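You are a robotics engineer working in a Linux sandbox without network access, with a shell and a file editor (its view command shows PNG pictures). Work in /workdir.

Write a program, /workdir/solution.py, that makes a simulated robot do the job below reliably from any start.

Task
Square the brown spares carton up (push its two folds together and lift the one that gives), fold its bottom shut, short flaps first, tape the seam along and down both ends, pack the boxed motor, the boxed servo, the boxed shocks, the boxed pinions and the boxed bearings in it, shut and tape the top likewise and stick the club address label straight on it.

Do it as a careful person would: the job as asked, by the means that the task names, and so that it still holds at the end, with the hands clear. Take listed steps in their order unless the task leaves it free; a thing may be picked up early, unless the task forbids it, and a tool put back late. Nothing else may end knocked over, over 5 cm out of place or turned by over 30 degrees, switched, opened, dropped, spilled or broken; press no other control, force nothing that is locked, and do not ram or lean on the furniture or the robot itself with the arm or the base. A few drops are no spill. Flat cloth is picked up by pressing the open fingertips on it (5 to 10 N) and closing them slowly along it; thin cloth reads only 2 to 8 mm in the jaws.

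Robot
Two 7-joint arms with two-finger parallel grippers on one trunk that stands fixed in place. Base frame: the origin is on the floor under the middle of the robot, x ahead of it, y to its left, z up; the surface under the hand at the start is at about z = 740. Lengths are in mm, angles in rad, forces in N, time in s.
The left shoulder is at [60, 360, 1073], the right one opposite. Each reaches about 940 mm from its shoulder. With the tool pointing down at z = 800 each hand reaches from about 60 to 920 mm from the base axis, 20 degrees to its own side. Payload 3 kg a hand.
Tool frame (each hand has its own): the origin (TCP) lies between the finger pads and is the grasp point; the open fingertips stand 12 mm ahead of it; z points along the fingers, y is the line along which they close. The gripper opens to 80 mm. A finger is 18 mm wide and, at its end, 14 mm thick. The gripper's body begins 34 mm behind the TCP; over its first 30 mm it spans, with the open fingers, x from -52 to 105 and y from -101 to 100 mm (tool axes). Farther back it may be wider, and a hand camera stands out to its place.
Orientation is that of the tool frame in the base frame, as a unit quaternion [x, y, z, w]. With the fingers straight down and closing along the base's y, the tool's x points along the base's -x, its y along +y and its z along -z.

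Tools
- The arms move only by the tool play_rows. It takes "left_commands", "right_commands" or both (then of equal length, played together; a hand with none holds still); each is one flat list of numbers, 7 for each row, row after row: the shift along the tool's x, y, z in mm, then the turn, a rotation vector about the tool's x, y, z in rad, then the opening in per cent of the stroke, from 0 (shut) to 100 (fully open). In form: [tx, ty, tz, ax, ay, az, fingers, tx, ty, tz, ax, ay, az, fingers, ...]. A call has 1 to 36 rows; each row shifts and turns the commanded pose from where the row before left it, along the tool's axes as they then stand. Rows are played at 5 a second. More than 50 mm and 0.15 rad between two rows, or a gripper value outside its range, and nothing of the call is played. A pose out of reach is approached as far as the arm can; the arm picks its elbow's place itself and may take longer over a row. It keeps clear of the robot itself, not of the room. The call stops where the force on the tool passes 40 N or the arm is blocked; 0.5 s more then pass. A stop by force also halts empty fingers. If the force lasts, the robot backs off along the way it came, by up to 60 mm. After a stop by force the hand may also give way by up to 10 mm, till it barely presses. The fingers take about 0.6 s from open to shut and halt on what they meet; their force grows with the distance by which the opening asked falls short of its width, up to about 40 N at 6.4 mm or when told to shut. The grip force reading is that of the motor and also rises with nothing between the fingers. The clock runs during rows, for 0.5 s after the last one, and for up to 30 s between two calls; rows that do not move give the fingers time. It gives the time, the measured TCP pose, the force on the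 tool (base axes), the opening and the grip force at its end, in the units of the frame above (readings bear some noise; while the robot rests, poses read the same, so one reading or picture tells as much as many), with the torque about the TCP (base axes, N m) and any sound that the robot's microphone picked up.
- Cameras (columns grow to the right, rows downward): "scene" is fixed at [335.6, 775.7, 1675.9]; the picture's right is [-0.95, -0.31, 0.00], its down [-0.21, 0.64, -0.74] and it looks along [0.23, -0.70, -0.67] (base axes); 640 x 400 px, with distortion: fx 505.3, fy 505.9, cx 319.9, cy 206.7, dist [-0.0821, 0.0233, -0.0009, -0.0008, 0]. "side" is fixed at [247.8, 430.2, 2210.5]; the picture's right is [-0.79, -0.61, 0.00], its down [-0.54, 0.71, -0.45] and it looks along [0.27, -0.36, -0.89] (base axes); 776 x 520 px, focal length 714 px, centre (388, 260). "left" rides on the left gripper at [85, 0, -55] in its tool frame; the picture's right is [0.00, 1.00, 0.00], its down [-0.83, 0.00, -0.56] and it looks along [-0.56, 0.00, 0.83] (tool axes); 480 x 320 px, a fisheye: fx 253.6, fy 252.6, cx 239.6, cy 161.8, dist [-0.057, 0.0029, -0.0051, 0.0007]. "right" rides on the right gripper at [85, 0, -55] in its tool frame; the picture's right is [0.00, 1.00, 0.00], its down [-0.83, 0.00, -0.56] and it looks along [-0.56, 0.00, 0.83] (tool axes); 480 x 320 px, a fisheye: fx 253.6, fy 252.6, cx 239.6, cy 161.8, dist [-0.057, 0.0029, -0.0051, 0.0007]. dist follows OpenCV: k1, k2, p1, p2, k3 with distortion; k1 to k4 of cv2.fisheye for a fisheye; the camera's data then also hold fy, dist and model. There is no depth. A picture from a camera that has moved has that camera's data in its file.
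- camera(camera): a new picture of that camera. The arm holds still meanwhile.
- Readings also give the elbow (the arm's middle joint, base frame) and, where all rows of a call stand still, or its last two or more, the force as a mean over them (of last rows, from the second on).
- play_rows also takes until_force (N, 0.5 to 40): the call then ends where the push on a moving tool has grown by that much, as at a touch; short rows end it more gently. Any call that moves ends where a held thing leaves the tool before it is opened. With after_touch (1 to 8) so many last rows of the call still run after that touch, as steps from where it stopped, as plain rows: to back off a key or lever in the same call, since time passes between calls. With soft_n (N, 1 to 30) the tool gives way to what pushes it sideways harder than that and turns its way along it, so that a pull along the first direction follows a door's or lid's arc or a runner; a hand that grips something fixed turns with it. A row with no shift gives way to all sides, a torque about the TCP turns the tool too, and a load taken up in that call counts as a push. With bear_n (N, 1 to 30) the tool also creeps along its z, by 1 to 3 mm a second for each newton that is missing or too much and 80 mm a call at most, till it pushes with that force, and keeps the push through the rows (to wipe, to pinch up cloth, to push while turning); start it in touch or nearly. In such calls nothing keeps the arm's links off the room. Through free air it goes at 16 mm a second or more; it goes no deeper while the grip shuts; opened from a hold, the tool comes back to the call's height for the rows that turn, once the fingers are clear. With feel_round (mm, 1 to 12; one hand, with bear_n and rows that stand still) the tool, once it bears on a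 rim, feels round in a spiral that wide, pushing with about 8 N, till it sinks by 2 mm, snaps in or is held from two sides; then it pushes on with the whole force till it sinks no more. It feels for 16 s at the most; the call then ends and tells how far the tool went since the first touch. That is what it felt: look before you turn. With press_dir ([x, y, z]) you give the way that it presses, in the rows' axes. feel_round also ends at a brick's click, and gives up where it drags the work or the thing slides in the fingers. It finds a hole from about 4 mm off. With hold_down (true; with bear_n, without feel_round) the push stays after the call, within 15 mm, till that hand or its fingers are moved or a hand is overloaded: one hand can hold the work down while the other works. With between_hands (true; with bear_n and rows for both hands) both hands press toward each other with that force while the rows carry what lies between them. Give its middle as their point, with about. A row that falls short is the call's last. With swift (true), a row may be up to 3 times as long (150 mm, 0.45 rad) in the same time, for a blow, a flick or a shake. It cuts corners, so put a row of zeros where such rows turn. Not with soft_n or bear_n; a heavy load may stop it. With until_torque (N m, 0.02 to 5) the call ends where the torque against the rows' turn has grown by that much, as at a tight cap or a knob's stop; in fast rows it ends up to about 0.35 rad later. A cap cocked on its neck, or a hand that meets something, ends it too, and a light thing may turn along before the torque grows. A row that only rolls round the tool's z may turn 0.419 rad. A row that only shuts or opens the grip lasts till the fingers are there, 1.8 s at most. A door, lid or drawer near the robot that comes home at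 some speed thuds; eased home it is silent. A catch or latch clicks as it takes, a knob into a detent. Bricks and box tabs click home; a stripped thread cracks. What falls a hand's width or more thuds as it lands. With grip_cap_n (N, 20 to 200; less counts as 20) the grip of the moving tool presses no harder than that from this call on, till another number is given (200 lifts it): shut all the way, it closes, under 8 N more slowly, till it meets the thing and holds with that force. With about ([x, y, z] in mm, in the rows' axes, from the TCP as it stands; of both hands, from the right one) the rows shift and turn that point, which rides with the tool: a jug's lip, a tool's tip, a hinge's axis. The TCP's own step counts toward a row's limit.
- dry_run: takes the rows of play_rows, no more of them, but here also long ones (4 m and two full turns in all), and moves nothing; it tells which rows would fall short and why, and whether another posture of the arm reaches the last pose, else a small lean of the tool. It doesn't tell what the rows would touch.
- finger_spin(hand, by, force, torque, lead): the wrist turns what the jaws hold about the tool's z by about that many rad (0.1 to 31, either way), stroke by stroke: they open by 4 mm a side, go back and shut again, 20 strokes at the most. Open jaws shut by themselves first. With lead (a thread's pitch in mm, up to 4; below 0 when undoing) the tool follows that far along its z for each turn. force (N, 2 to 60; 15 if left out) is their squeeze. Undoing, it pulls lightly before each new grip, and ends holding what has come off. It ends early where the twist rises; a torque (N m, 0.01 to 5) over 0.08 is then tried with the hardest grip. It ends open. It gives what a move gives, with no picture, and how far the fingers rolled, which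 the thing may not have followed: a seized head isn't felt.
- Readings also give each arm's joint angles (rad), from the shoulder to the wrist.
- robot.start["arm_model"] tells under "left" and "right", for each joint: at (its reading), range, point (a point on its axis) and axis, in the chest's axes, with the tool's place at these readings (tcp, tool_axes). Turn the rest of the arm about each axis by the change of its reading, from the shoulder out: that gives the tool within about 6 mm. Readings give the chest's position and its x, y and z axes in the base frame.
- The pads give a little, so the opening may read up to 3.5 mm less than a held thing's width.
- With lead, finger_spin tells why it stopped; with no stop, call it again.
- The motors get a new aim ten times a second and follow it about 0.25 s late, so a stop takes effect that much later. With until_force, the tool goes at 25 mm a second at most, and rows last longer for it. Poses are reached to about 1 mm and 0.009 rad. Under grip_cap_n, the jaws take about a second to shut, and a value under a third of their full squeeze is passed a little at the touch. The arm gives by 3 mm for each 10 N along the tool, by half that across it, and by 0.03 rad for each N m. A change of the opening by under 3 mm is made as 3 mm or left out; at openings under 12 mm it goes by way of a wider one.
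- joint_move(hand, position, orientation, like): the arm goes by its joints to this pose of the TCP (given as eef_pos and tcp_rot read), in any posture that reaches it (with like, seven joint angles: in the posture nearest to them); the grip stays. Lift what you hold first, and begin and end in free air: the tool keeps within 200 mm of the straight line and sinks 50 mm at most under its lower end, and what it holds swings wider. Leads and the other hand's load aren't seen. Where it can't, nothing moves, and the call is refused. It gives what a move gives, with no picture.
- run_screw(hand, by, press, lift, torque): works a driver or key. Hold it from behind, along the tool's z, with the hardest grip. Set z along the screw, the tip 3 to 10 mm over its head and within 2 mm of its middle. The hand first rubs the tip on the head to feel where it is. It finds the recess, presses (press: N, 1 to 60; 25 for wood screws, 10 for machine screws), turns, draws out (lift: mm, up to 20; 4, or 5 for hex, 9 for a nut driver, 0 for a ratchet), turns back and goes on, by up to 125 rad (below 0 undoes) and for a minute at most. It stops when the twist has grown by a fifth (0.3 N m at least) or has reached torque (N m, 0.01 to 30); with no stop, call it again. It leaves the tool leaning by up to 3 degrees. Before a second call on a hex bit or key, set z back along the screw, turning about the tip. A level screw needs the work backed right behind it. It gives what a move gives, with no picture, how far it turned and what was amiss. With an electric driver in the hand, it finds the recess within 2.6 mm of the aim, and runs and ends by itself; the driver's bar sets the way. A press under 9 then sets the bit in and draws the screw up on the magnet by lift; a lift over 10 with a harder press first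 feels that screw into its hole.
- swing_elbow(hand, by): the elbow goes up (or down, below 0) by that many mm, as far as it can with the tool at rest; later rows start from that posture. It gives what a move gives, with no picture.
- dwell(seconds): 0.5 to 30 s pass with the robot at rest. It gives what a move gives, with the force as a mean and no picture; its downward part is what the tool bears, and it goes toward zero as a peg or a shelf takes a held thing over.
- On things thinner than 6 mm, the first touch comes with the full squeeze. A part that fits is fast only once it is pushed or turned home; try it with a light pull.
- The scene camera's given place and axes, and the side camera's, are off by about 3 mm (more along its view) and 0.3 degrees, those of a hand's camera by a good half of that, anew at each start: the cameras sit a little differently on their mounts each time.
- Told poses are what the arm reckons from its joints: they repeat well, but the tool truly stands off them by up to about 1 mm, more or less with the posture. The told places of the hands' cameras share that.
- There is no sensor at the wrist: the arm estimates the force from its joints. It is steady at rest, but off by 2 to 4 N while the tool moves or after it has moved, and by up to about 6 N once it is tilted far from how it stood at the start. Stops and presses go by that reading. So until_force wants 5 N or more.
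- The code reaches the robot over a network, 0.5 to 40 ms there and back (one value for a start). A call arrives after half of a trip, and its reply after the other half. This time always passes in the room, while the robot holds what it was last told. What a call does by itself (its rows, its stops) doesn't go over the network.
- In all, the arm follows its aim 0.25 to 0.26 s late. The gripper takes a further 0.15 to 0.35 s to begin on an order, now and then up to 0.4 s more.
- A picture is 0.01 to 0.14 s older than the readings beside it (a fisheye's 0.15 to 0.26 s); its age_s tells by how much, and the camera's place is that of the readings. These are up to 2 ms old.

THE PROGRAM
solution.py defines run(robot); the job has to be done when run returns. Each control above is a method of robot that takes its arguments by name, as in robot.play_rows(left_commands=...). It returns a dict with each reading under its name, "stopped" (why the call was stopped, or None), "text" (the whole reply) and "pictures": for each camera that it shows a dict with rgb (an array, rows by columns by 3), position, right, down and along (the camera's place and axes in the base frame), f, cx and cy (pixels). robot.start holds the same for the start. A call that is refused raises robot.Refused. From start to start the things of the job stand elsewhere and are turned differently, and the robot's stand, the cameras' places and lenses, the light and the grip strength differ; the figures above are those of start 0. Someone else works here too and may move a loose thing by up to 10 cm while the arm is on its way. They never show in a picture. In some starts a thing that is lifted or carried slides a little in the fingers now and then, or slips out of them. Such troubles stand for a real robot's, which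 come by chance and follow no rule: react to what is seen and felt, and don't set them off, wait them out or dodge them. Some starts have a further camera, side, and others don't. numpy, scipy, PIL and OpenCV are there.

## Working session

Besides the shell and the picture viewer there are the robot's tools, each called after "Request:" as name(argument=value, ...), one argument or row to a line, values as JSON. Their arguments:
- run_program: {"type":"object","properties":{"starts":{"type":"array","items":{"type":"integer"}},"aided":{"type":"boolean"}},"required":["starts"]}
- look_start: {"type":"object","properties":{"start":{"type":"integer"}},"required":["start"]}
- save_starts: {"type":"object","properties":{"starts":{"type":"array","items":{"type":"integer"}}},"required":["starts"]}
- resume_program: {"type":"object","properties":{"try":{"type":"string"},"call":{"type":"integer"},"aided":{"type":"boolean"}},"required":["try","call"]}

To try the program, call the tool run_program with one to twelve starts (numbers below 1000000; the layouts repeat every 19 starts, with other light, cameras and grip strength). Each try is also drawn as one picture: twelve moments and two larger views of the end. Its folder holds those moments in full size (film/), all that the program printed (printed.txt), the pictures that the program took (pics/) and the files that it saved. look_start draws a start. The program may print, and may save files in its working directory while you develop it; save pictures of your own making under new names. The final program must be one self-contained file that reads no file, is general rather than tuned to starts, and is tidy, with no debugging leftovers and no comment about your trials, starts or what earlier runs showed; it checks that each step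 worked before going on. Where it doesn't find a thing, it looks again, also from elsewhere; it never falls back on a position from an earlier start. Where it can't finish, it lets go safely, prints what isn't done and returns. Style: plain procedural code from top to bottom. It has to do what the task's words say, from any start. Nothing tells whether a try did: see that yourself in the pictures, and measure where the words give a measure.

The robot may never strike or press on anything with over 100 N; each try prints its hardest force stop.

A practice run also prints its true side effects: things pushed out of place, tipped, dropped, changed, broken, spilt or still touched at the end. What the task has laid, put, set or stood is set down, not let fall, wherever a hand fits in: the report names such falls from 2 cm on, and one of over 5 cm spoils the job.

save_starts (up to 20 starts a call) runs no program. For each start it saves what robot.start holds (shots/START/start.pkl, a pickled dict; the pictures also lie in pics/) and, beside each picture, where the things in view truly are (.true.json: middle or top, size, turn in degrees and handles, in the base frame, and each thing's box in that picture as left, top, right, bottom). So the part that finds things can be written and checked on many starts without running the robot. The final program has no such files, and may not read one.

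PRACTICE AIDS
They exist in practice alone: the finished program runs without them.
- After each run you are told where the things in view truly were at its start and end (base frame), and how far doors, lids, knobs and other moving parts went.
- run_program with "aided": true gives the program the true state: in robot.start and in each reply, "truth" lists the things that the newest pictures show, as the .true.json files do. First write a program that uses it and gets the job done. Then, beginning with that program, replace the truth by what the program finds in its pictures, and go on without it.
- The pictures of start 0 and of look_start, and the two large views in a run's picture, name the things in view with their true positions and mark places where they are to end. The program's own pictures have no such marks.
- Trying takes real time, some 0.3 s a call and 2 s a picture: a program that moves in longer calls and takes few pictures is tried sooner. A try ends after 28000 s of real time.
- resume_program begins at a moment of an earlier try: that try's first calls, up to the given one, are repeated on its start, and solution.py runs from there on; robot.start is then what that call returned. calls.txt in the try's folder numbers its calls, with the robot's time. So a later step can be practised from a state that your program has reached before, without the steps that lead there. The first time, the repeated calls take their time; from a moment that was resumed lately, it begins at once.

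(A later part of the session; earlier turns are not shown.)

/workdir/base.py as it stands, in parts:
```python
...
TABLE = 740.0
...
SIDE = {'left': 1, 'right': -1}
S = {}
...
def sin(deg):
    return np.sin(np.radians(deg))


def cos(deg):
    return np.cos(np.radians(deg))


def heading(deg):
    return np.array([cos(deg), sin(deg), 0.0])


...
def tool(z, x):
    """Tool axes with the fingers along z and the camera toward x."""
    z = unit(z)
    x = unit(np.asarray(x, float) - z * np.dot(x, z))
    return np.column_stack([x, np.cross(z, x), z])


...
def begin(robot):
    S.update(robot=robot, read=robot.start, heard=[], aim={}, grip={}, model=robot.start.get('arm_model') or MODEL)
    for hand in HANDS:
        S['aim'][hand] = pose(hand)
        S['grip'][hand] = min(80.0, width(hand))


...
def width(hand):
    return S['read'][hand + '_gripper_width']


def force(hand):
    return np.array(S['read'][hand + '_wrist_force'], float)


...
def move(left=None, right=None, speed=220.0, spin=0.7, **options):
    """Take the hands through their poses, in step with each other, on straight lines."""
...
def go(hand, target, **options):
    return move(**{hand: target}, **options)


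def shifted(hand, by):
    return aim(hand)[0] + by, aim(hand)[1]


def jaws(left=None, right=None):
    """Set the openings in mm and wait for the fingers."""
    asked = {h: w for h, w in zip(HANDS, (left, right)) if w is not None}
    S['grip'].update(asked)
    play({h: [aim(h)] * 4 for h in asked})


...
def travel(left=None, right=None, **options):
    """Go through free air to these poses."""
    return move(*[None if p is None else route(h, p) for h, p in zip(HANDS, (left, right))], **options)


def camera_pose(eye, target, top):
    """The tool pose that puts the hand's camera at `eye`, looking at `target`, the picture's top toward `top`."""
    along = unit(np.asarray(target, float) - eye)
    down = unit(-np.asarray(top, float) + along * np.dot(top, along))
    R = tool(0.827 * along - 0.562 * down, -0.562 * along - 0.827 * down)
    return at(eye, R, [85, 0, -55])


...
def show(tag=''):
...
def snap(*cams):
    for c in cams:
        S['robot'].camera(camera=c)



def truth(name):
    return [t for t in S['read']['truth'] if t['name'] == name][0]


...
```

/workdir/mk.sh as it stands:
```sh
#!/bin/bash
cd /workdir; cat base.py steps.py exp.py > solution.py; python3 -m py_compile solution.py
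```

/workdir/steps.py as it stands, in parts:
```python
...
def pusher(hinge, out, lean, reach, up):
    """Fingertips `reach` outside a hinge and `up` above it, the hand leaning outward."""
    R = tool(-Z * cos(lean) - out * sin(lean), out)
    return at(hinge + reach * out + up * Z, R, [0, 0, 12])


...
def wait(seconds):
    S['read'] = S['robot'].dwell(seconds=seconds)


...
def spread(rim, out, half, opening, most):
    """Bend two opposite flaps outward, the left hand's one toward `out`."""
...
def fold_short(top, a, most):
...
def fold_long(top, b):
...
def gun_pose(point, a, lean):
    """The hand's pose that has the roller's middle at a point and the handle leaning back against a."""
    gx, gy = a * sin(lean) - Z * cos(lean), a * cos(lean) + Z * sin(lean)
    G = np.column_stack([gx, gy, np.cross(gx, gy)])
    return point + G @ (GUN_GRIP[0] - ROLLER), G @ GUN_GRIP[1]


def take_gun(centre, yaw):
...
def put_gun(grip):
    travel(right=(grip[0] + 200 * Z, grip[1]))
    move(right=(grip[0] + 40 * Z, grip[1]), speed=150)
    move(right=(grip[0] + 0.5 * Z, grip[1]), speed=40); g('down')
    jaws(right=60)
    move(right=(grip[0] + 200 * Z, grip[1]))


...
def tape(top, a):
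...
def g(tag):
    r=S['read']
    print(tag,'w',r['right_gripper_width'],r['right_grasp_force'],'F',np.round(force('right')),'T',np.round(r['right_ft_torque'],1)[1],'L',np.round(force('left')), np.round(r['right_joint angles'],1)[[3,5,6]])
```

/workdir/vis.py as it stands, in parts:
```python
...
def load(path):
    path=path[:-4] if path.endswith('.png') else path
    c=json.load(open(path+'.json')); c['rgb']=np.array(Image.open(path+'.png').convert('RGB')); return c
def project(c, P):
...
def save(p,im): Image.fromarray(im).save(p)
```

View /workdir/v/a.png

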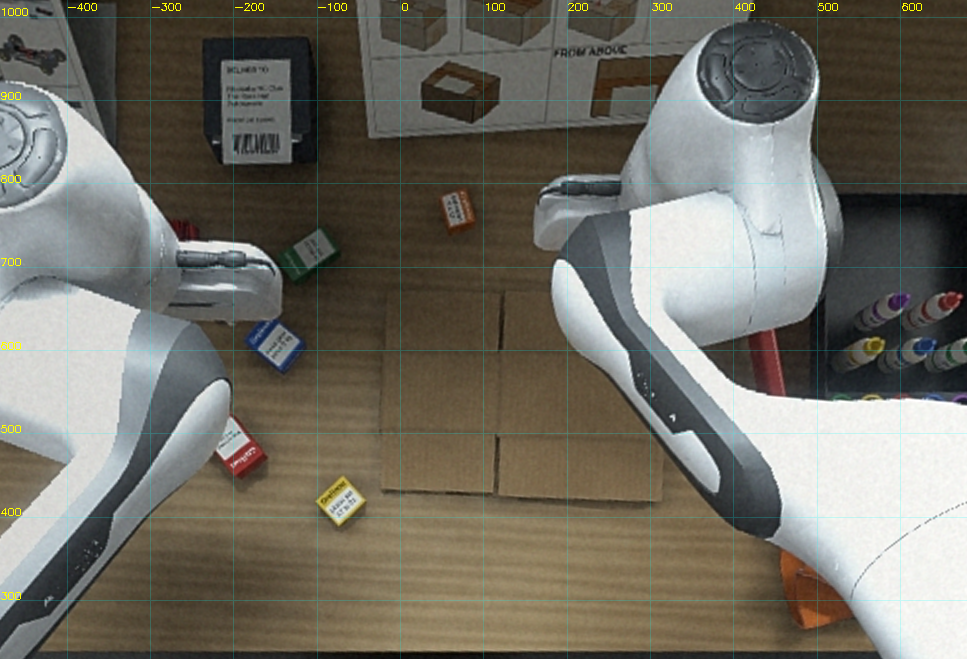

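```bash
cd /workdir && cat > exp.py <<'E'
STAGE=0
FAKE=False
def around(top,l,r,far=230,up=190):
    travel(pusher(top,heading(l),12,far,up), pusher(top,heading(r),12,far,up))
def run(robot):
    begin(robot)
    top=np.array([574,-82,843.]); a=X; b=Y
    def now():
        if FAKE: return top
        snap('side'); wait(0.5)
        return np.array([*truth('brown spares carton inside')['top'][:2],843.])
    R=tool(-Z,heading(17)); p=np.array([762,-72,766.])
    S['grip']['right']=60
    travel(right=(p+230*Z,R)); go('right',(p,R),speed=150); jaws(right=0); go('right',(p+230*Z,R))
    R=tool(-Z,heading(-90)); p=np.array([420,-300,766.5])
    travel(right=pusher(top,-Y,12,260,190))
    travel(right=(p+230*Z,R)); go('right',(p+20*Z,R),speed=150);  go('right',(p,R),speed=50); jaws(right=60); go('right',(p+230*Z,R))
    around(top,135,-45)
    spread(top-4*Z,-a,102,60,85)
    around(top,135,-45)
    S['grip'].update(left=80,right=80)
    around(top,90,-90,260)
    for name,hand,c,cam,tilt,h,x,floor in (('motor','left',(483,188),128,0,40,0,744),('servo','left',(553,177),144,0,26,-49,748),
        ('shocks','left',(710,103),34,15,22,47,748),('pinions','left',(419,65),133,0,20,0,784),('bearings','right',(420,-300),-90,0,24,0,804)):
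        R=tool(-Z*cos(tilt)+heading(cam)*sin(tilt),heading(cam)); p=np.array([*c,TABLE+h+2+tilt/10])
        S['grip'][hand]=80
        travel(**{hand:(p+220*Z,R)}); go(hand,(p,R),speed=150); jaws(**{hand:0}); 
        go(hand,(p+230*Z,R)); top=now(); print(name,width(hand),force(hand),top)
        q=top+x*a; q[2]=max(812,floor+h+3)
        travel(**{hand:(q+170*Z,tool(-Z,-a if x>=0 else a))})
        go(hand,shifted(hand,-110*Z),speed=150)
        go(hand,shifted(hand,-60*Z),speed=50); show('low')
        jaws(**{hand:min(80,width(hand)+9)}); print(S['heard']); S['heard']=[]
        go(hand,shifted(hand,170*Z),speed=150); 
        if name=='bearings': snap(hand)
        travel(**{hand:pusher(top,SIDE[hand]*Y,12,260,190)})
    top=now()
    around(top,135,-45)
    fold_short(top,-a,150)
    around(top,135,-45)
    top=now()
    fold_long(top,b)
    snap('side'); show('end')
E
./mk.sh && python3 fake.py 8
```

```text
motor 0.0 [0. 0. 0.] [574. -82. 843.]
[]
servo 0.0 [0. 0. 0.] [574. -82. 843.]
[]
shocks 0.0 [0. 0. 0.] [574. -82. 843.]
[]
pinions 0.0 [0. 0. 0.] [574. -82. 843.]
[]
bearings 0.0 [0. 0. 0.] [574. -82. 843.]
[]
fake time 174.30000000000004 calls 85
```

Request:
resume_program(
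  try="042_start8",
  call=118,
  aided=true,
)

```text
start 8: the program ran to its end; ended at 470 s after 101 calls; force stops 0; side effects: boxed motor was let fall 3 cm into its place; boxed servo was let fall 5 cm into its place; boxed shocks was let fall 5 cm into its place; picture: runs/047_start8/film.png
truly, at the start (base frame, mm): brown spares carton middle [549.0, -82.0, 742.0], turned -92.0 degrees; boxed motor middle [483.0, 188.0, 760.0], turned 128.0 degrees; brown spares carton inside top [504.0, -81.0, 813.0], turned -92.0 degrees; boxed servo middle [605.0, 142.0, 753.0], turned -39.0 degrees; boxed shocks middle [710.0, 103.0, 751.0], turned 34.0 degrees; boxed pinions middle [419.0, 65.0, 750.0], turned -47.0 degrees; boxed bearings middle [762.0, -72.0, 752.0], turned -163.0 degrees; club address label middle [848.0, 153.0, 815.0], turned -89.0 degrees; brown spares carton back top flap middle [630.0, -225.0, 751.0], turned to 0.0 degrees (shut 90.0, open 0.0); brown spares carton right top flap middle [625.0, -255.0, 744.0], turned to -0.0 degrees (shut 90.0, open 0.0); brown spares carton back wall middle [544.0, -222.0, 751.0], turned to 178.0 degrees (shut 90.0, open 0.0); brown spares carton right wall middle [543.0, -253.0, 744.0], turned to 2.0 degrees (shut 90.0, open 0.0); red tape gun middle [674.0, -398.0, 769.0], turned 10.0 degrees; brown spares carton front top flap middle [635.0, -85.0, 742.0], turned to 0.0 degrees (shut 90.0, open 0.0); brown spares carton back bottom flap middle [458.0, -219.0, 751.0], turned to 0.0 degrees (shut 90.0, open 0.0); brown spares carton left top flap middle [632.0, -55.0, 748.0], turned to 0.0 degrees (shut 90.0, open 0.0)
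truly, at the end (base frame, mm): brown spares carton middle [572.0, -163.0, 792.0], turned 180.0 degrees; boxed motor middle [574.0, -92.0, 763.0], turned -180.0 degrees; brown spares carton inside top [572.0, -91.0, 748.0], turned 180.0 degrees; boxed servo middle [528.0, -92.0, 760.0], turned -180.0 degrees; boxed shocks middle [633.0, -94.0, 758.0], turned 179.0 degrees; boxed pinions middle [574.0, -95.0, 793.0], turned 0.0 degrees; boxed bearings middle [574.0, -91.0, 815.0], turned 1.0 degrees; club address label middle [848.0, 153.0, 815.0], turned -89.0 degrees; brown spares carton back top flap middle [572.0, -47.0, 866.0], turned to 50.6 degrees (shut 90.0, open 0.0); brown spares carton front top flap middle [572.0, -135.0, 866.0], turned to 50.3 degrees (shut 90.0, open 0.0); brown spares carton right top flap middle [506.0, -91.0, 841.0], turned to 86.9 degrees (shut 90.0, open 0.0); brown spares carton left top flap middle [638.0, -91.0, 839.0], turned to 90.0 degrees (shut 90.0, open 0.0); brown spares carton back wall middle [572.0, -19.0, 792.0], turned to 90.3 degrees (shut 90.0, open 0.0); brown spares carton left wall middle [674.0, -91.0, 792.0], turned to 89.7 degrees (shut 90.0, open 0.0); brown spares carton right wall middle [470.0, -91.0, 792.0], turned to 89.7 degrees (shut 90.0, open 0.0); brown spares carton front bottom flap middle [572.0, -127.0, 742.0], turned to 90.0 degrees (shut 90.0, open 0.0)
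truly, parts that move: brown spares carton back top flap turns from 90 (shut) to 0 (open) degrees: 0 at the start, -67.2 to 89.3 on the way, 50.6 at the end; brown spares carton right top flap turns from 90 (shut) to 0 (open) degrees: -0 at the start, -83.9 to 142.4 on the way, 86.9 at the end; brown spares carton back wall turns from 90 (shut) to 0 (open) degrees: 178 at the start, 90.2 to 178 on the way, 90.3 at the end; brown spares carton right wall turns from 90 (shut) to 0 (open) degrees: 2 at the start, 2 to 89.8 on the way, 89.7 at the end; brown spares carton front top flap turns from 90 (shut) to 0 (open) degrees: 0 at the start, -70.7 to 89.1 on the way, 50.3 at the end; brown spares carton back bottom flap turns from 90 (shut) to 0 (open) degrees: 0 at the start, 0 to 90.1 on the way, 90 at the end; brown spares carton left top flap turns from 90 (shut) to 0 (open) degrees: 0 at the start, -83.8 to 148.9 on the way, 90 at the end; brown spares carton left wall turns from 90 (shut) to 0 (open) degrees: 89.8 at the start, 89.7 to 89.8 on the way, 89.7 at the end
66 lbf=90 lw=90 rbf=90 rw=90 | L [-1  1 11] R [ 0  0 -1]
[]
servo 55.5 [ 0.3 -0.8 -1.6] [578. -83. 843.]
low C[577, -155, 792] y180 t90 I[578, -83, 748] y180 Kbf=90 Ktf=-66 Kw=90 fbf=90 ftf=-68 rbf=90 rtf=-41 rw=90 | L [ 1 -1 13] R [0 0 0]
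[]
shocks 65.4 [ 0.5 -2.2 -1. ] [573. -91. 843.]
low C[571, -163, 792] y179 t90 I[573, -91, 748] y179 Kbf=90 Ktf=-67 Kw=90 fbf=90 ftf=-67 lbf=90 ltf=-41 lw=90 | L [ 0  0 12] R [ 2 -1  1]
[]
pinions 39.3 [ 0.5 -0.6  0. ] [573. -91. 843.]
low C[571, -163, 792] y179 t90 I[573, -91, 748] y179 Kbf=90 Kw=90 fbf=90 ftf=-71 lbf=90 lw=90 rbf=90 rw=90 | L [-2  0 14] R [1 0 0]
[]
bearings 31.4 [ 0.6  0.9 -0.3] [573. -91. 843.]
low C[571, -163, 792] y179 t90 I[573, -91, 748] y179 Kbf=90 Ktf=-46 Kw=90 fbf=90 ftf=-46 lbf=90 lw=90 rbf=90 | L [-1  0  0] R [0 1 4]
[]
 [[-0.9, -0.8, 1.7, 2.1, 0.9, 1.0, 0.4], [-0.2, 1.0, 0.9, 1.1, -0.8, 1.4, -2.5]] [[1.0, -0.0, -2.0], [-0.0, 0.0, -1.0]]
in C[571, -163, 792] y179 t90 I[573, -91, 748] y179 ftf=-46 lbf=90 ltf=-41 lw=90 rbf=90 rtf=-40 rw=90 | L [0 0 1] R [-1  0  0]
0 C[572, -163, 792] y179 t90 I[573, -91, 748] y179 Ktf=-46 ftf=-46 lbf=90 ltf=-2 lw=90 rbf=90 rtf=0 rw=90 | L [-1 -2 -1] R [ 3  0 -1]
90 C[572, -163, 792] y179 t90 I[573, -91, 748] y179 Kw=90 ftf=-46 lbf=90 ltf=86 lw=90 rbf=90 rtf=90 rw=90 | L [ 2 -1  3] R [-2  0  7]
most C[572, -163, 792] y179 t90 I[573, -91, 748] y179 Kw=90 fbf=90 lbf=90 ltf=148 lw=90 rbf=90 rtf=141 rw=90 | L [ 4 -2 10] R [-2  0  8]
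60 C[572, -163, 792] y180 t90 I[572, -91, 748] y180 Ktf=-46 Kw=90 ftf=-46 ltf=90 lw=90 rbf=90 rtf=86 rw=90 | L [ 0 -1  0] R [0 0 0]
out C[572, -163, 792] y180 t90 I[572, -91, 748] y180 Ktf=-46 Kw=90 ftf=-46 ltf=90 lw=90 rbf=90 rtf=86 rw=90 | L [ 0 -1  0] R [0 0 0]
 [[-0.6, 0.5, 1.1, 2.1, -0.3, 0.8, -0.9], [-1.1, 0.2, 1.3, 2.3, -0.0, 0.7, -1.4]] [[2.0, -0.0, -3.0], [1.0, 0.0, -1.0]]
in C[572, -163, 792] y180 t90 I[572, -91, 748] y180 Kbf=90 Ktf=-46 Kw=90 fbf=90 ftf=-46 ltf=90 rtf=86 rw=90 | L [-1 -1  0] R [1 0 1]
90 C[572, -163, 792] y180 t90 I[572, -91, 748] y180 Kbf=90 Ktf=89 Kw=90 fbf=90 ftf=89 ltf=90 lw=90 rtf=90 | L [-1  5  7] R [-3 -5  7]
30 C[572, -163, 792] y180 t90 I[572, -91, 748] y180 Kbf=90 Ktf=51 Kw=90 fbf=90 ftf=50 ltf=90 lw=90 rtf=87 | L [-1 -1  0] R [0 0 1]
out C[572, -163, 792] y180 t90 I[572, -91, 748] y180 Kbf=90 Ktf=51 Kw=90 ftf=50 ltf=90 lw=90 rtf=87 rw=90 | L [ 0 -1  0] R [ 0  1 -2]
end C[572, -163, 792] y180 t90 I[572, -91, 748] y180 Kbf=90 Ktf=51 Kw=90 ftf=50 ltf=90 lw=90 rtf=87 rw=90 | L [ 0 -1  0] R [ 0  1 -2]
```

```bash
cd /workdir
cat > exp.py <<'E'
STAGE=0
FAKE=False
def around(top,l,r,far=230,up=190):
    travel(pusher(top,heading(l),12,far,up), pusher(top,heading(r),12,far,up))
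def run(robot):
    begin(robot)
    top=np.array([572,-91,843.]); a=X; b=Y
    around(top,90,-90,260)
    grip=take_gun((675,-400),10)
    tape(top,a)
    put_gun(grip)
    travel(left=camera_pose(np.array([640,153,1000.]),[830,153,815],X)); snap('left')
    travel(left=camera_pose(np.array([680,153,900.]),[810,153,815],Z)); snap('left')
    snap('side'); show('end')
E
./mk.sh; tail -2 runs/047_start8/calls.txt | cut -c1-100
```

```text
218 469.6 s play_rows
219 469.6 s camera
```

Request:
resume_program(
  try="047_start8",
  call=219,
  aided=true,
)

```text
start 8: the program crashed; ended at 500 s after 18 calls; force stops 0; side effects: spares carton back top is still touched; spares carton front top is still touched; carton gun is still touched; boxed motor was let fall 3 cm into its place; boxed servo was let fall 5 cm into its place; boxed shocks was let fall 5 cm into its place; picture: runs/048_start8/film.png
truly, at the start (base frame, mm): brown spares carton middle [549.0, -82.0, 742.0], turned -92.0 degrees; boxed motor middle [483.0, 188.0, 760.0], turned 128.0 degrees; brown spares carton inside top [504.0, -81.0, 813.0], turned -92.0 degrees; boxed servo middle [605.0, 142.0, 753.0], turned -39.0 degrees; boxed shocks middle [710.0, 103.0, 751.0], turned 34.0 degrees; boxed pinions middle [419.0, 65.0, 750.0], turned -47.0 degrees; boxed bearings middle [762.0, -72.0, 752.0], turned -163.0 degrees; club address label middle [848.0, 153.0, 815.0], turned -89.0 degrees; brown spares carton back top flap middle [630.0, -225.0, 751.0], turned to 0.0 degrees (shut 90.0, open 0.0); brown spares carton right top flap middle [625.0, -255.0, 744.0], turned to -0.0 degrees (shut 90.0, open 0.0); brown spares carton back wall middle [544.0, -222.0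, 751.0], turned to 178.0 degrees (shut 90.0, open 0.0); brown spares carton right wall middle [543.0, -253.0, 744.0], turned to 2.0 degrees (shut 90.0, open 0.0); red tape gun middle [674.0, -398.0, 769.0], turned 10.0 degrees; brown spares carton front top flap middle [635.0, -85.0, 742.0], turned to 0.0 degrees (shut 90.0, open 0.0); brown spares carton back bottom flap middle [458.0, -219.0, 751.0], turned to 0.0 degrees (shut 90.0, open 0.0); brown spares carton left top flap middle [632.0, -55.0, 748.0], turned to 0.0 degrees (shut 90.0, open 0.0)
truly, at the end (base frame, mm): brown spares carton middle [572.0, -163.0, 792.0], turned 180.0 degrees; boxed motor middle [574.0, -92.0, 763.0], turned -180.0 degrees; brown spares carton inside top [572.0, -91.0, 748.0], turned 180.0 degrees; boxed servo middle [528.0, -92.0, 760.0], turned -180.0 degrees; boxed shocks middle [632.0, -94.0, 758.0], turned 179.0 degrees; boxed pinions middle [573.0, -96.0, 793.0], turned 0.0 degrees; boxed bearings middle [573.0, -91.0, 815.0], turned 1.0 degrees; club address label middle [848.0, 153.0, 815.0], turned -89.0 degrees; brown spares carton right top flap middle [506.0, -91.0, 839.0], turned to 90.0 degrees (shut 90.0, open 0.0); brown spares carton right wall middle [470.0, -91.0, 792.0], turned to 89.7 degrees (shut 90.0, open 0.0); red tape gun middle [761.0, -85.0, 917.0], turned 138.0 degrees; brown spares carton front top flap middle [572.0, -127.0, 843.0], turned to 90.3 degrees (shut 90.0, open 0.0); brown spares carton back top flap middle [572.0, -55.0, 843.0], turned to 90.3 degrees (shut 90.0, open 0.0); brown spares carton right bottom flap middle [506.0, -91.0, 745.0], turned to 89.7 degrees (shut 90.0, open 0.0); brown spares carton back wall middle [572.0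, -19.0, 792.0], turned to 90.3 degrees (shut 90.0, open 0.0); brown spares carton front bottom flap middle [572.0, -127.0, 742.0], turned to 90.0 degrees (shut 90.0, open 0.0)
truly, parts that move: brown spares carton back top flap turns from 90 (shut) to 0 (open) degrees: 0 at the start, -67.2 to 90.3 on the way, 90.3 at the end; brown spares carton right top flap turns from 90 (shut) to 0 (open) degrees: -0 at the start, -83.9 to 142.4 on the way, 90 at the end; brown spares carton back wall turns from 90 (shut) to 0 (open) degrees: 178 at the start, 90.2 to 178 on the way, 90.3 at the end; brown spares carton right wall turns from 90 (shut) to 0 (open) degrees: 2 at the start, 2 to 89.8 on the way, 89.7 at the end; brown spares carton front top flap turns from 90 (shut) to 0 (open) degrees: 0 at the start, -70.7 to 90.3 on the way, 90.3 at the end; brown spares carton back bottom flap turns from 90 (shut) to 0 (open) degrees: 0 at the start, 0 to 90.1 on the way, 90 at the end; brown spares carton left top flap turns from 90 (shut) to 0 (open) degrees: 0 at the start, -83.8 to 148.9 on the way, 90 at the end; brown spares carton left wall turns from 90 (shut) to 0 (open) degrees: 89.8 at the start, 89.7 to 89.8 on the way, 89.7 at the end
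at gun w 60.0 0.0 F [-0.  1.  1.] T -0.2 L [-0. -1.  0.] [1.7 1.1 0.1]
grip w 22.0 24.2 F [-1.  1.  2.] T -0.2 L [-1. -1.  0.] [1.7 1.1 0.1]
lifted w 22.0 24.1 F [ 1.  2. -4.] T 0.2 L [-0. -1.  0.] [ 1.7  1.5 -0. ]
52 6.0 [] w 22.2 24.1 F [ 6.  0. -6.] T -1.0 L [ 1. -0. 14.] [1.4 1.1 1. ]
52 7.5 [] w 22.2 24.4 F [ 6. -0. -5.] T -1.0 L [ 1. -0. 14.] [1.4 1.1 1. ]
52 9.0 [] w 22.4 24.4 F [ 6. -0. -5.] T -1.0 L [ 1. -1. 14.] [1.5 1.1 1. ]
52 10.5 [] w 22.6 23.6 F [ 6. -0. -5.] T -0.9 L [ 1. -0. 14.] [1.5 1.1 1. ]
52 12.0 [] w 22.6 23.9 F [ 6. -0. -6.] T -1.1 L [ 0.  1. 14.] [1.5 1.1 1. ]
52 13.5 [] w 23.0 23.6 F [ 5. -1. -6.] T -1.1 L [ 1. -0. 14.] [1.5 1.1 1. ]
52 15.0 [] w 23.0 23.8 F [ 5. -1. -5.] T -1.1 L [ 1. -0. 14.] [1.5 1.1 1. ]
52 16.5 [] w 23.2 23.9 F [ 6. -1. -6.] T -1.1 L [ 1. -0. 14.] [1.5 1.1 1. ]
Traceback (most recent call last):
  File "solution.py", line 487, in run
    tape(top,a)
    ~~~~^^^^^^^
  File "solution.py", line 448, in tape
    tape_wall(face + 104 * a, a, a, -15, (52, 31, 10), 6)
    ~~~~~~~~~^^^^^^^^^^^^^^^^^^^^^^^^^^^^^^^^^^^^^^^^^^^^
  File "solution.py", line 434, in tape_wall
    raise Failed('the tape does not take on an end wall')
<run_path>.Failed: the tape does not take on an end wall
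```

```bash
cd /workdir && for r in 036 037 038 039; do echo == $r; grep -E "^(52|31|10|top|mid|end|lifted|grip) " runs/${r}_start8/printed.txt | cut -c1-110 | head -14; done; ls runs/048_start8 runs/048_start8/film
```

```text
== 036
10 w 22.0 24.4 F [-6. -1. -7.] T 0.7 L [-1.  1. 16.] [ 2.8  1.6 -1. ]
== 037
52 w 22.2 23.9 F [-4. -2. -8.] T 0.6 L [-1.  1. 16.] [ 2.8  1.6 -1. ]
== 038
grip w 22.0 24.1 F [0. 1. 1.] T -0.1 L [-1. -0.  0.] [ 1.8  1.  -0.2]
lifted w 22.0 23.3 F [-0.  1. -4.] T 0.3 L [ 0. -0.  0.] [ 1.7  1.5 -0.2]
== 039
grip w 22.0 24.1 F [0. 1. 1.] T -0.1 L [-1. -0.  0.] [ 1.8  1.  -0.2]
lifted w 22.0 23.3 F [-0.  1. -4.] T 0.3 L [ 0. -0.  0.] [ 1.7  1.5 -0.2]
52 6.0 ['rip'] w 22.0 23.1 F [ 5. -1. -6.] T -0.9 L [-1.  0. 14.] [1.5 1.5 1. ]
31 6.0 [] w 22.0 24.1 F [ 3. -2. -6.] T -0.7 L [-1. -0. 14.] [1.5 1.5 1. ]
31 7.5 [] w 22.0 24.4 F [ 3. -2. -6.] T -0.8 L [-2.  0. 14.] [1.5 1.5 1. ]
31 9.0 ['rip'] w 22.0 24.1 F [ 5. -1. -6.] T -1.0 L [-2.  0. 15.] [1.5 1.5 1. ]
10 9.0 [] w 22.0 23.8 F [ 5. -1. -7.] T -0.9 L [-2.  0. 14.] [1.6 1.5 1. ]
10 10.5 ['rip'] w 22.2 24.2 F [ 6. -1. -6.] T -1.0 L [-2.  0. 14.] [1.6 1.5 1. ]
top 14.0 w 22.0 23.9 F [ 3. -1. -4.] T -0.2 L [ 1. -2. 13.] [1.8 1.6 0.7]
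top 11.5 w 22.0 24.3 F [ 2. -0. -3.] T -0.1 L [ 1. -2. 14.] [1.8 1.6 0.7]
top 9.0 w 22.0 23.7 F [ 2. -0.  2.] T -0.2 L [ 2. -2. 13.] [1.8 1.6 0.7]
mid ['rip', 'rip'] w 22.0 24.2 F [ 2. -1.  4.] T -0.2 L [ 2. -2. 13.] [2.1 1.6 0.6]
end ['rip', 'rip', 'rip', 'rip', 'rip'] w 21.9 23.5 F [ 3. -2.  8.] T -0.3 L [-5.  1. 21.] [2.5 1.8 0.5]
10 6.1 ['rip'] w 22.0 24.4 F [-7. -1. -4.] T 0.7 L [-2. -0. 20.] [ 2.8  1.7 -0.9]
runs/048_start8:
calls.txt
film
film.png
pics
printed.txt
solution.py

runs/048_start8/film:
00_259s.png
01_274s.png
02_290s.png
03_323s.png
04_342s.png
05_361s.png
06_380s.png
07_401s.png
08_423s.png
09_468s.png
10_494s.png
11_500s.png
```

View /workdir/runs/048_start8/film.png

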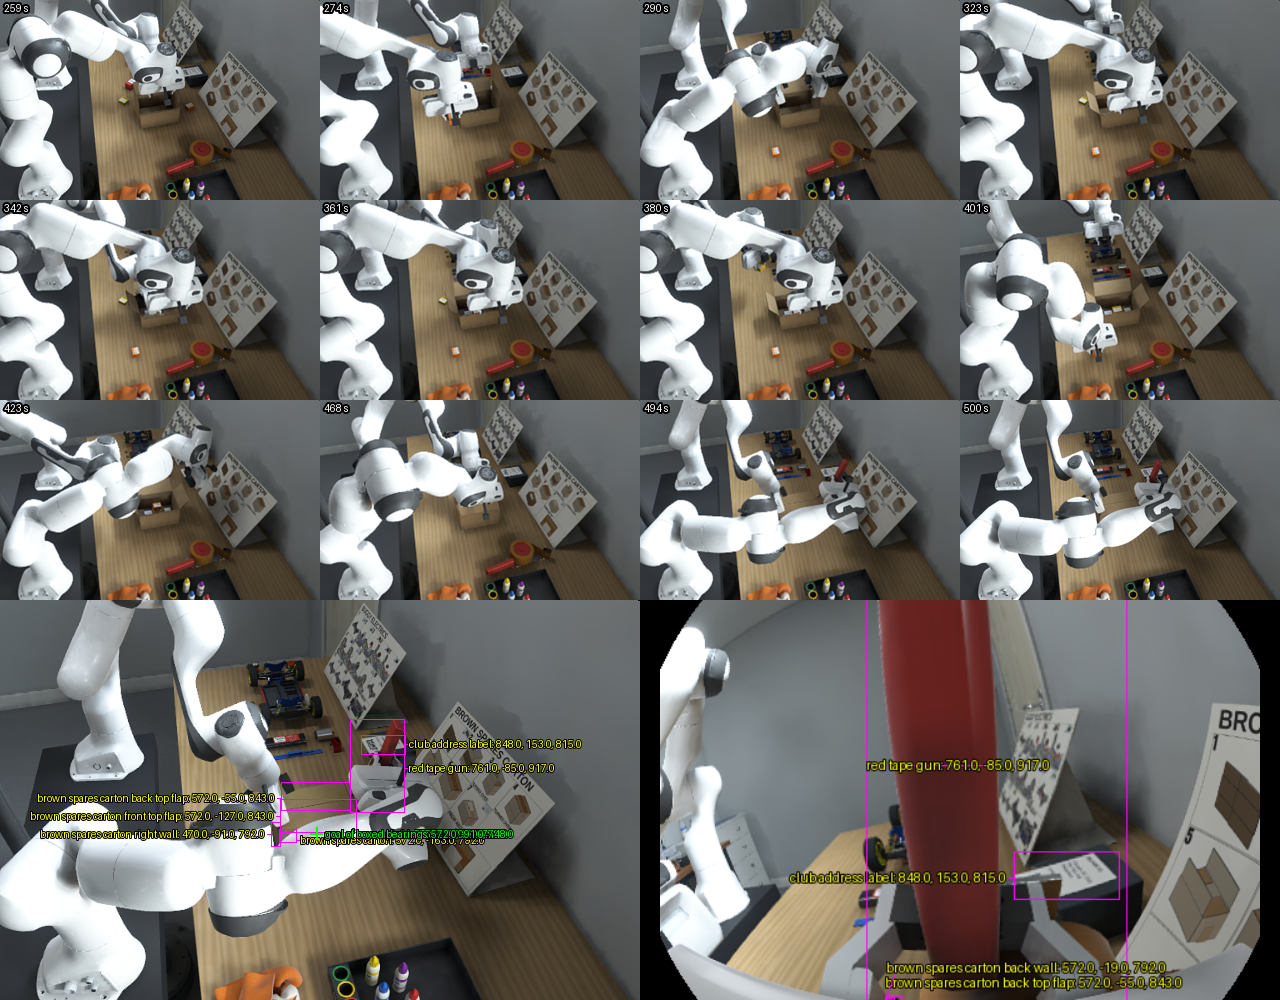

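```bash
cd /workdir && tail -12 runs/048_start8/calls.txt | cut -c1-100 | tr '\n' ';'; cat > exp.py <<'E'
STAGE=0
FAKE=False
def run(robot):
    begin(robot)
    top=np.array([572,-91,843.]); a=X; b=Y
    face = top + 2 * Z
    roller = lambda along, up, lean: gun_pose(face + along * a + up * Z, a, lean)
    for depth in (52,47,42,36,31,26,20,15,10,5):
        S['heard']=[]
        move(right=roller(104+12-9,-depth,-15),speed=40); g('%d %s'%(depth,S['heard']))
    move(right=roller(135,10,-15),speed=40); g('%s'%S['heard'])
    snap('side','scene')
E
./mk.sh
```

```text
226 485.3 s play_rows;227 487.9 s play_rows;228 492.2 s play_rows;229 494.3 s play_rows;230 495.2 s play_rows;231 495.9 s play_rows;232 496.6 s play_rows;233 497.4 s play_rows;234 498.1 s play_rows;235 498.8 s play_rows;236 499.5 s play_rows;237 500.2 s play_rows;
```

Request:
resume_program(
  try="048_start8",
  call=230,
  aided=true,
)

```text
start 8: the program ran to its end; ended at 505 s after 13 calls; force stops 0; side effects: spares carton back top is still touched; spares carton front top is still touched; carton gun is still touched; boxed motor was let fall 3 cm into its place; boxed servo was let fall 5 cm into its place; boxed shocks was let fall 5 cm into its place; picture: runs/049_start8/film.png
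truly, at the start (base frame, mm): brown spares carton middle [549.0, -82.0, 742.0], turned -92.0 degrees; boxed motor middle [483.0, 188.0, 760.0], turned 128.0 degrees; brown spares carton inside top [504.0, -81.0, 813.0], turned -92.0 degrees; boxed servo middle [605.0, 142.0, 753.0], turned -39.0 degrees; boxed shocks middle [710.0, 103.0, 751.0], turned 34.0 degrees; boxed pinions middle [419.0, 65.0, 750.0], turned -47.0 degrees; boxed bearings middle [762.0, -72.0, 752.0], turned -163.0 degrees; club address label middle [848.0, 153.0, 815.0], turned -89.0 degrees; brown spares carton back top flap middle [630.0, -225.0, 751.0], turned to 0.0 degrees (shut 90.0, open 0.0); brown spares carton right top flap middle [625.0, -255.0, 744.0], turned to -0.0 degrees (shut 90.0, open 0.0); brown spares carton back wall middle [544.0, -222.0, 751.0], turned to 178.0 degrees (shut 90.0, open 0.0); brown spares carton right wall middle [543.0, -253.0, 744.0], turned to 2.0 degrees (shut 90.0, open 0.0); red tape gun middle [674.0, -398.0, 769.0], turned 10.0 degrees; brown spares carton front top flap middle [635.0, -85.0, 742.0], turned to 0.0 degrees (shut 90.0, open 0.0); brown spares carton back bottom flap middle [458.0, -219.0, 751.0], turned to 0.0 degrees (shut 90.0, open 0.0); brown spares carton left top flap middle [632.0, -55.0, 748.0], turned to 0.0 degrees (shut 90.0, open 0.0)
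truly, at the end (base frame, mm): brown spares carton middle [572.0, -163.0, 792.0], turned 180.0 degrees; club address label middle [848.0, 153.0, 815.0], turned -89.0 degrees; brown spares carton right top flap middle [506.0, -91.0, 839.0], turned to 89.4 degrees (shut 90.0, open 0.0); brown spares carton right wall middle [470.0, -91.0, 792.0], turned to 89.7 degrees (shut 90.0, open 0.0); brown spares carton front top flap middle [572.0, -127.0, 846.0], turned to 85.7 degrees (shut 90.0, open 0.0); brown spares carton back top flap middle [572.0, -55.0, 845.0], turned to 86.4 degrees (shut 90.0, open 0.0); red tape gun middle [781.0, -90.0, 939.0], turned 167.0 degrees; brown spares carton back wall middle [572.0, -19.0, 792.0], turned to 90.3 degrees (shut 90.0, open 0.0); brown spares carton left top flap middle [638.0, -91.0, 839.0], turned to 90.0 degrees (shut 90.0, open 0.0); carton leaflet middle [961.0, -172.0, 873.0], turned -87.0 degrees; label feeder middle [874.0, 154.0, 777.0], turned -89.0 degrees; blue battery strap middle [598.0, 255.0, 747.0], turned 0.0 degrees; long stick pack middle [578.0, 319.0, 752.0], turned 0.0 degrees; red finned motor clamp middle [732.0, 257.0, 757.0], turned -90.0 degrees
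truly, parts that move: brown spares carton back top flap turns from 90 (shut) to 0 (open) degrees: 0 at the start, 0 to 90.3 on the way, 86.4 at the end; brown spares carton right top flap turns from 90 (shut) to 0 (open) degrees: -0 at the start, -0 to 90 on the way, 89.4 at the end; brown spares carton back wall turns from 90 (shut) to 0 (open) degrees: 178 at the start, 90.3 to 178 on the way, 90.3 at the end; brown spares carton right wall turns from 90 (shut) to 0 (open) degrees: 2 at the start, 2 to 89.7 on the way, 89.7 at the end; brown spares carton front top flap turns from 90 (shut) to 0 (open) degrees: 0 at the start, 0 to 90.3 on the way, 85.7 at the end; brown spares carton back bottom flap turns from 90 (shut) to 0 (open) degrees: 0 at the start, 0 to 0 on the way, 0 at the end; brown spares carton left top flap turns from 90 (shut) to 0 (open) degrees: 0 at the start, 0 to 90 on the way, 90 at the end
52 [] w 24.1 8.5 F [ 3. -1.  0.] T -0.5 L [ 1. -0. 13.] [1.5 1.1 1. ]
47 [] w 24.1 9.2 F [ 1. -1. -6.] T -0.3 L [ 1.  0. 14.] [1.5 1.1 1. ]
42 [] w 24.1 9.2 F [ 0. -1. -7.] T -0.4 L [ 1. -0. 14.] [1.5 1.1 1. ]
36 [] w 24.1 8.3 F [ 0. -2. -6.] T -0.6 L [ 1. -0. 13.] [1.5 1.1 1. ]
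31 [] w 24.1 8.6 F [ 2. -1. -6.] T -0.4 L [ 1. -0. 13.] [1.5 1.1 1.1]
26 [] w 24.1 8.8 F [ 2. -2. -8.] T -0.4 L [ 1. -0. 13.] [1.5 1.1 1.1]
20 [] w 24.1 8.3 F [ 2. -2. -7.] T -0.5 L [ 1. -0. 13.] [1.5 1.1 1.1]
15 [] w 24.1 8.6 F [ 2. -3. -7.] T -0.4 L [ 1. -1. 13.] [1.5 1.1 1.1]
10 [] w 24.1 8.5 F [ 2. -1. -7.] T -0.4 L [ 1. -1. 13.] [1.5 1.1 1.1]
5 [] w 24.1 9.2 F [ 1. -1. -7.] T -0.4 L [ 1. -0. 14.] [1.5 1.1 1.1]
  !! stopped in row 4 (right hand): the held thing left the tool; the commanded pose is now the measured one
[] w 22.0 22.7 F [ 1. -1. -4.] T -0.4 L [-0.  1.  6.] [1.4 1.1 1.2]
```

```bash
cd /workdir && sed -i "s/    top=np.array(\[572,-91,843.\]); a=X; b=Y/    top=np.array([572,-91,843.]); a=X; b=Y; S['grip']['right']=0/" exp.py && ./mk.sh
```

```text
(no output)
```

Request:
resume_program(
  try="048_start8",
  call=230,
  aided=true,
)

```text
start 8: the program ran to its end; ended at 504 s after 13 calls; force stops 0; side effects: spares carton back top is still touched; spares carton front top is still touched; carton gun is still touched; boxed motor was let fall 3 cm into its place; boxed servo was let fall 5 cm into its place; boxed shocks was let fall 5 cm into its place; picture: runs/050_start8/film.png
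truly, at the start (base frame, mm): brown spares carton middle [549.0, -82.0, 742.0], turned -92.0 degrees; boxed motor middle [483.0, 188.0, 760.0], turned 128.0 degrees; brown spares carton inside top [504.0, -81.0, 813.0], turned -92.0 degrees; boxed servo middle [605.0, 142.0, 753.0], turned -39.0 degrees; boxed shocks middle [710.0, 103.0, 751.0], turned 34.0 degrees; boxed pinions middle [419.0, 65.0, 750.0], turned -47.0 degrees; boxed bearings middle [762.0, -72.0, 752.0], turned -163.0 degrees; club address label middle [848.0, 153.0, 815.0], turned -89.0 degrees; brown spares carton back top flap middle [630.0, -225.0, 751.0], turned to 0.0 degrees (shut 90.0, open 0.0); brown spares carton right top flap middle [625.0, -255.0, 744.0], turned to -0.0 degrees (shut 90.0, open 0.0); brown spares carton back wall middle [544.0, -222.0, 751.0], turned to 178.0 degrees (shut 90.0, open 0.0); brown spares carton right wall middle [543.0, -253.0, 744.0], turned to 2.0 degrees (shut 90.0, open 0.0); red tape gun middle [674.0, -398.0, 769.0], turned 10.0 degrees; brown spares carton front top flap middle [635.0, -85.0, 742.0], turned to 0.0 degrees (shut 90.0, open 0.0); brown spares carton back bottom flap middle [458.0, -219.0, 751.0], turned to 0.0 degrees (shut 90.0, open 0.0); brown spares carton left top flap middle [632.0, -55.0, 748.0], turned to 0.0 degrees (shut 90.0, open 0.0)
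truly, at the end (base frame, mm): brown spares carton middle [572.0, -163.0, 792.0], turned 180.0 degrees; club address label middle [848.0, 153.0, 815.0], turned -89.0 degrees; brown spares carton right top flap middle [506.0, -91.0, 839.0], turned to 90.0 degrees (shut 90.0, open 0.0); brown spares carton right wall middle [470.0, -91.0, 792.0], turned to 89.7 degrees (shut 90.0, open 0.0); red tape gun middle [791.0, -84.0, 975.0], turned 153.0 degrees; brown spares carton front top flap middle [572.0, -127.0, 843.0], turned to 90.3 degrees (shut 90.0, open 0.0); brown spares carton back top flap middle [572.0, -55.0, 843.0], turned to 90.3 degrees (shut 90.0, open 0.0); brown spares carton back wall middle [572.0, -19.0, 792.0], turned to 90.3 degrees (shut 90.0, open 0.0); brown spares carton left top flap middle [638.0, -91.0, 839.0], turned to 90.0 degrees (shut 90.0, open 0.0); carton leaflet middle [961.0, -172.0, 873.0], turned -87.0 degrees; label feeder middle [874.0, 154.0, 777.0], turned -89.0 degrees; blue battery strap middle [598.0, 255.0, 747.0], turned 0.0 degrees; long stick pack middle [578.0, 319.0, 752.0], turned 0.0 degrees; red finned motor clamp middle [732.0, 257.0, 757.0], turned -90.0 degrees
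truly, parts that move: brown spares carton back top flap turns from 90 (shut) to 0 (open) degrees: 0 at the start, 0 to 90.3 on the way, 90.3 at the end; brown spares carton right top flap turns from 90 (shut) to 0 (open) degrees: -0 at the start, -0 to 90 on the way, 90 at the end; brown spares carton back wall turns from 90 (shut) to 0 (open) degrees: 178 at the start, 90.3 to 178 on the way, 90.3 at the end; brown spares carton right wall turns from 90 (shut) to 0 (open) degrees: 2 at the start, 2 to 89.7 on the way, 89.7 at the end; brown spares carton front top flap turns from 90 (shut) to 0 (open) degrees: 0 at the start, 0 to 90.3 on the way, 90.3 at the end; brown spares carton back bottom flap turns from 90 (shut) to 0 (open) degrees: 0 at the start, 0 to 0 on the way, 0 at the end; brown spares carton left top flap turns from 90 (shut) to 0 (open) degrees: 0 at the start, 0 to 90 on the way, 90 at the end
52 [] w 22.8 23.8 F [ 6. -0. -5.] T -1.0 L [ 1. -1. 13.] [1.5 1.1 1. ]
47 [] w 22.8 24.4 F [ 4. -1. -6.] T -0.9 L [ 1. -0. 13.] [1.5 1.1 1. ]
42 [] w 22.8 24.3 F [ 4. -1. -7.] T -0.8 L [ 1. -0. 13.] [1.5 1.1 1. ]
36 [] w 22.8 23.6 F [ 4. -2. -7.] T -0.9 L [ 0.  0. 14.] [1.5 1.1 1. ]
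31 [] w 22.8 23.9 F [ 4. -2. -7.] T -0.9 L [ 1. -0. 13.] [1.5 1.1 1. ]
26 [] w 22.8 23.9 F [ 4. -2. -7.] T -0.9 L [ 1. -0. 14.] [1.5 1.1 1. ]
20 [] w 22.8 24.2 F [ 3. -2. -7.] T -0.8 L [ 1. -0. 13.] [1.5 1.1 1. ]
15 [] w 22.8 24.0 F [ 4. -2. -7.] T -0.9 L [ 1. -0. 14.] [1.5 1.1 1. ]
10 [] w 22.8 23.7 F [ 4. -3. -6.] T -0.8 L [ 1. -0. 13.] [1.5 1.1 1.1]
5 [] w 22.8 23.9 F [ 4. -2. -6.] T -0.8 L [ 1. -0. 13.] [1.5 1.1 1.1]
[] w 22.0 23.9 F [ 0. -2. -7.] T -0.3 L [ 0.  0. 14.] [1.4 1.1 1.2]
```

```bash
cd /workdir && python3 - <<'E'
from PIL import Image
import glob
f=sorted(glob.glob('runs/050_start8/pics/*.png'))[-2:]
print(f)
from vis import *
W=Image.new('RGB',(1200,600))
for i,x in enumerate(f):
    c=load(x); u,v=project(c,[680,-91,820]); r=70 if 'side' in x else 60
    W.paste(Image.open(x).crop((int(u-r),int(v-r),int(u+r),int(v+r))).resize((600,600),Image.LANCZOS),(600*i,0))
W.save('v/a.png')
E
```

```text
['runs/050_start8/pics/289_side.png', 'runs/050_start8/pics/290_scene.png']
```

View /workdir/v/a.png

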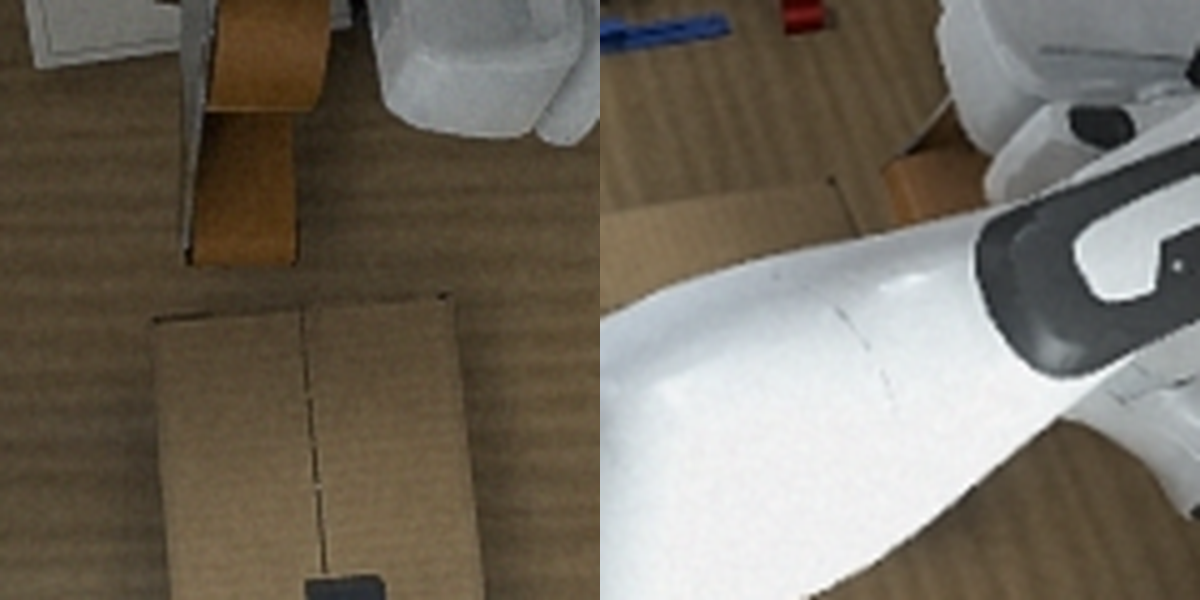

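```bash
cd /workdir && cat > exp.py <<'E'
STAGE=0
FAKE=False
def run(robot):
    begin(robot)
    top=np.array([572,-91,843.]); a=X; b=Y; S['grip']['right']=0
    face = top + 2 * Z
    roller = lambda along, up, lean: gun_pose(face + along * a + up * Z, a, lean)
    move(right=roller(120,-52,-15),speed=40); g('off')
    move(right=roller(120,-52,-33),speed=40); g('off')
    for depth,press in ((52,3),(52,6),(52,8),(52,10),(52,12),(47,12),(42,12),(36,12),(31,12),(26,12),(20,12),(15,12),(10,12)):
        S['heard']=[]
        move(right=roller(104+12-press,-depth,-33),speed=40); g('%d %d %s'%(depth,press,S['heard']))
    move(right=roller(125,10,-15),speed=40); g('%s'%S['heard'])
    snap('side')
E
./mk.sh
```

```text
(no output)
```

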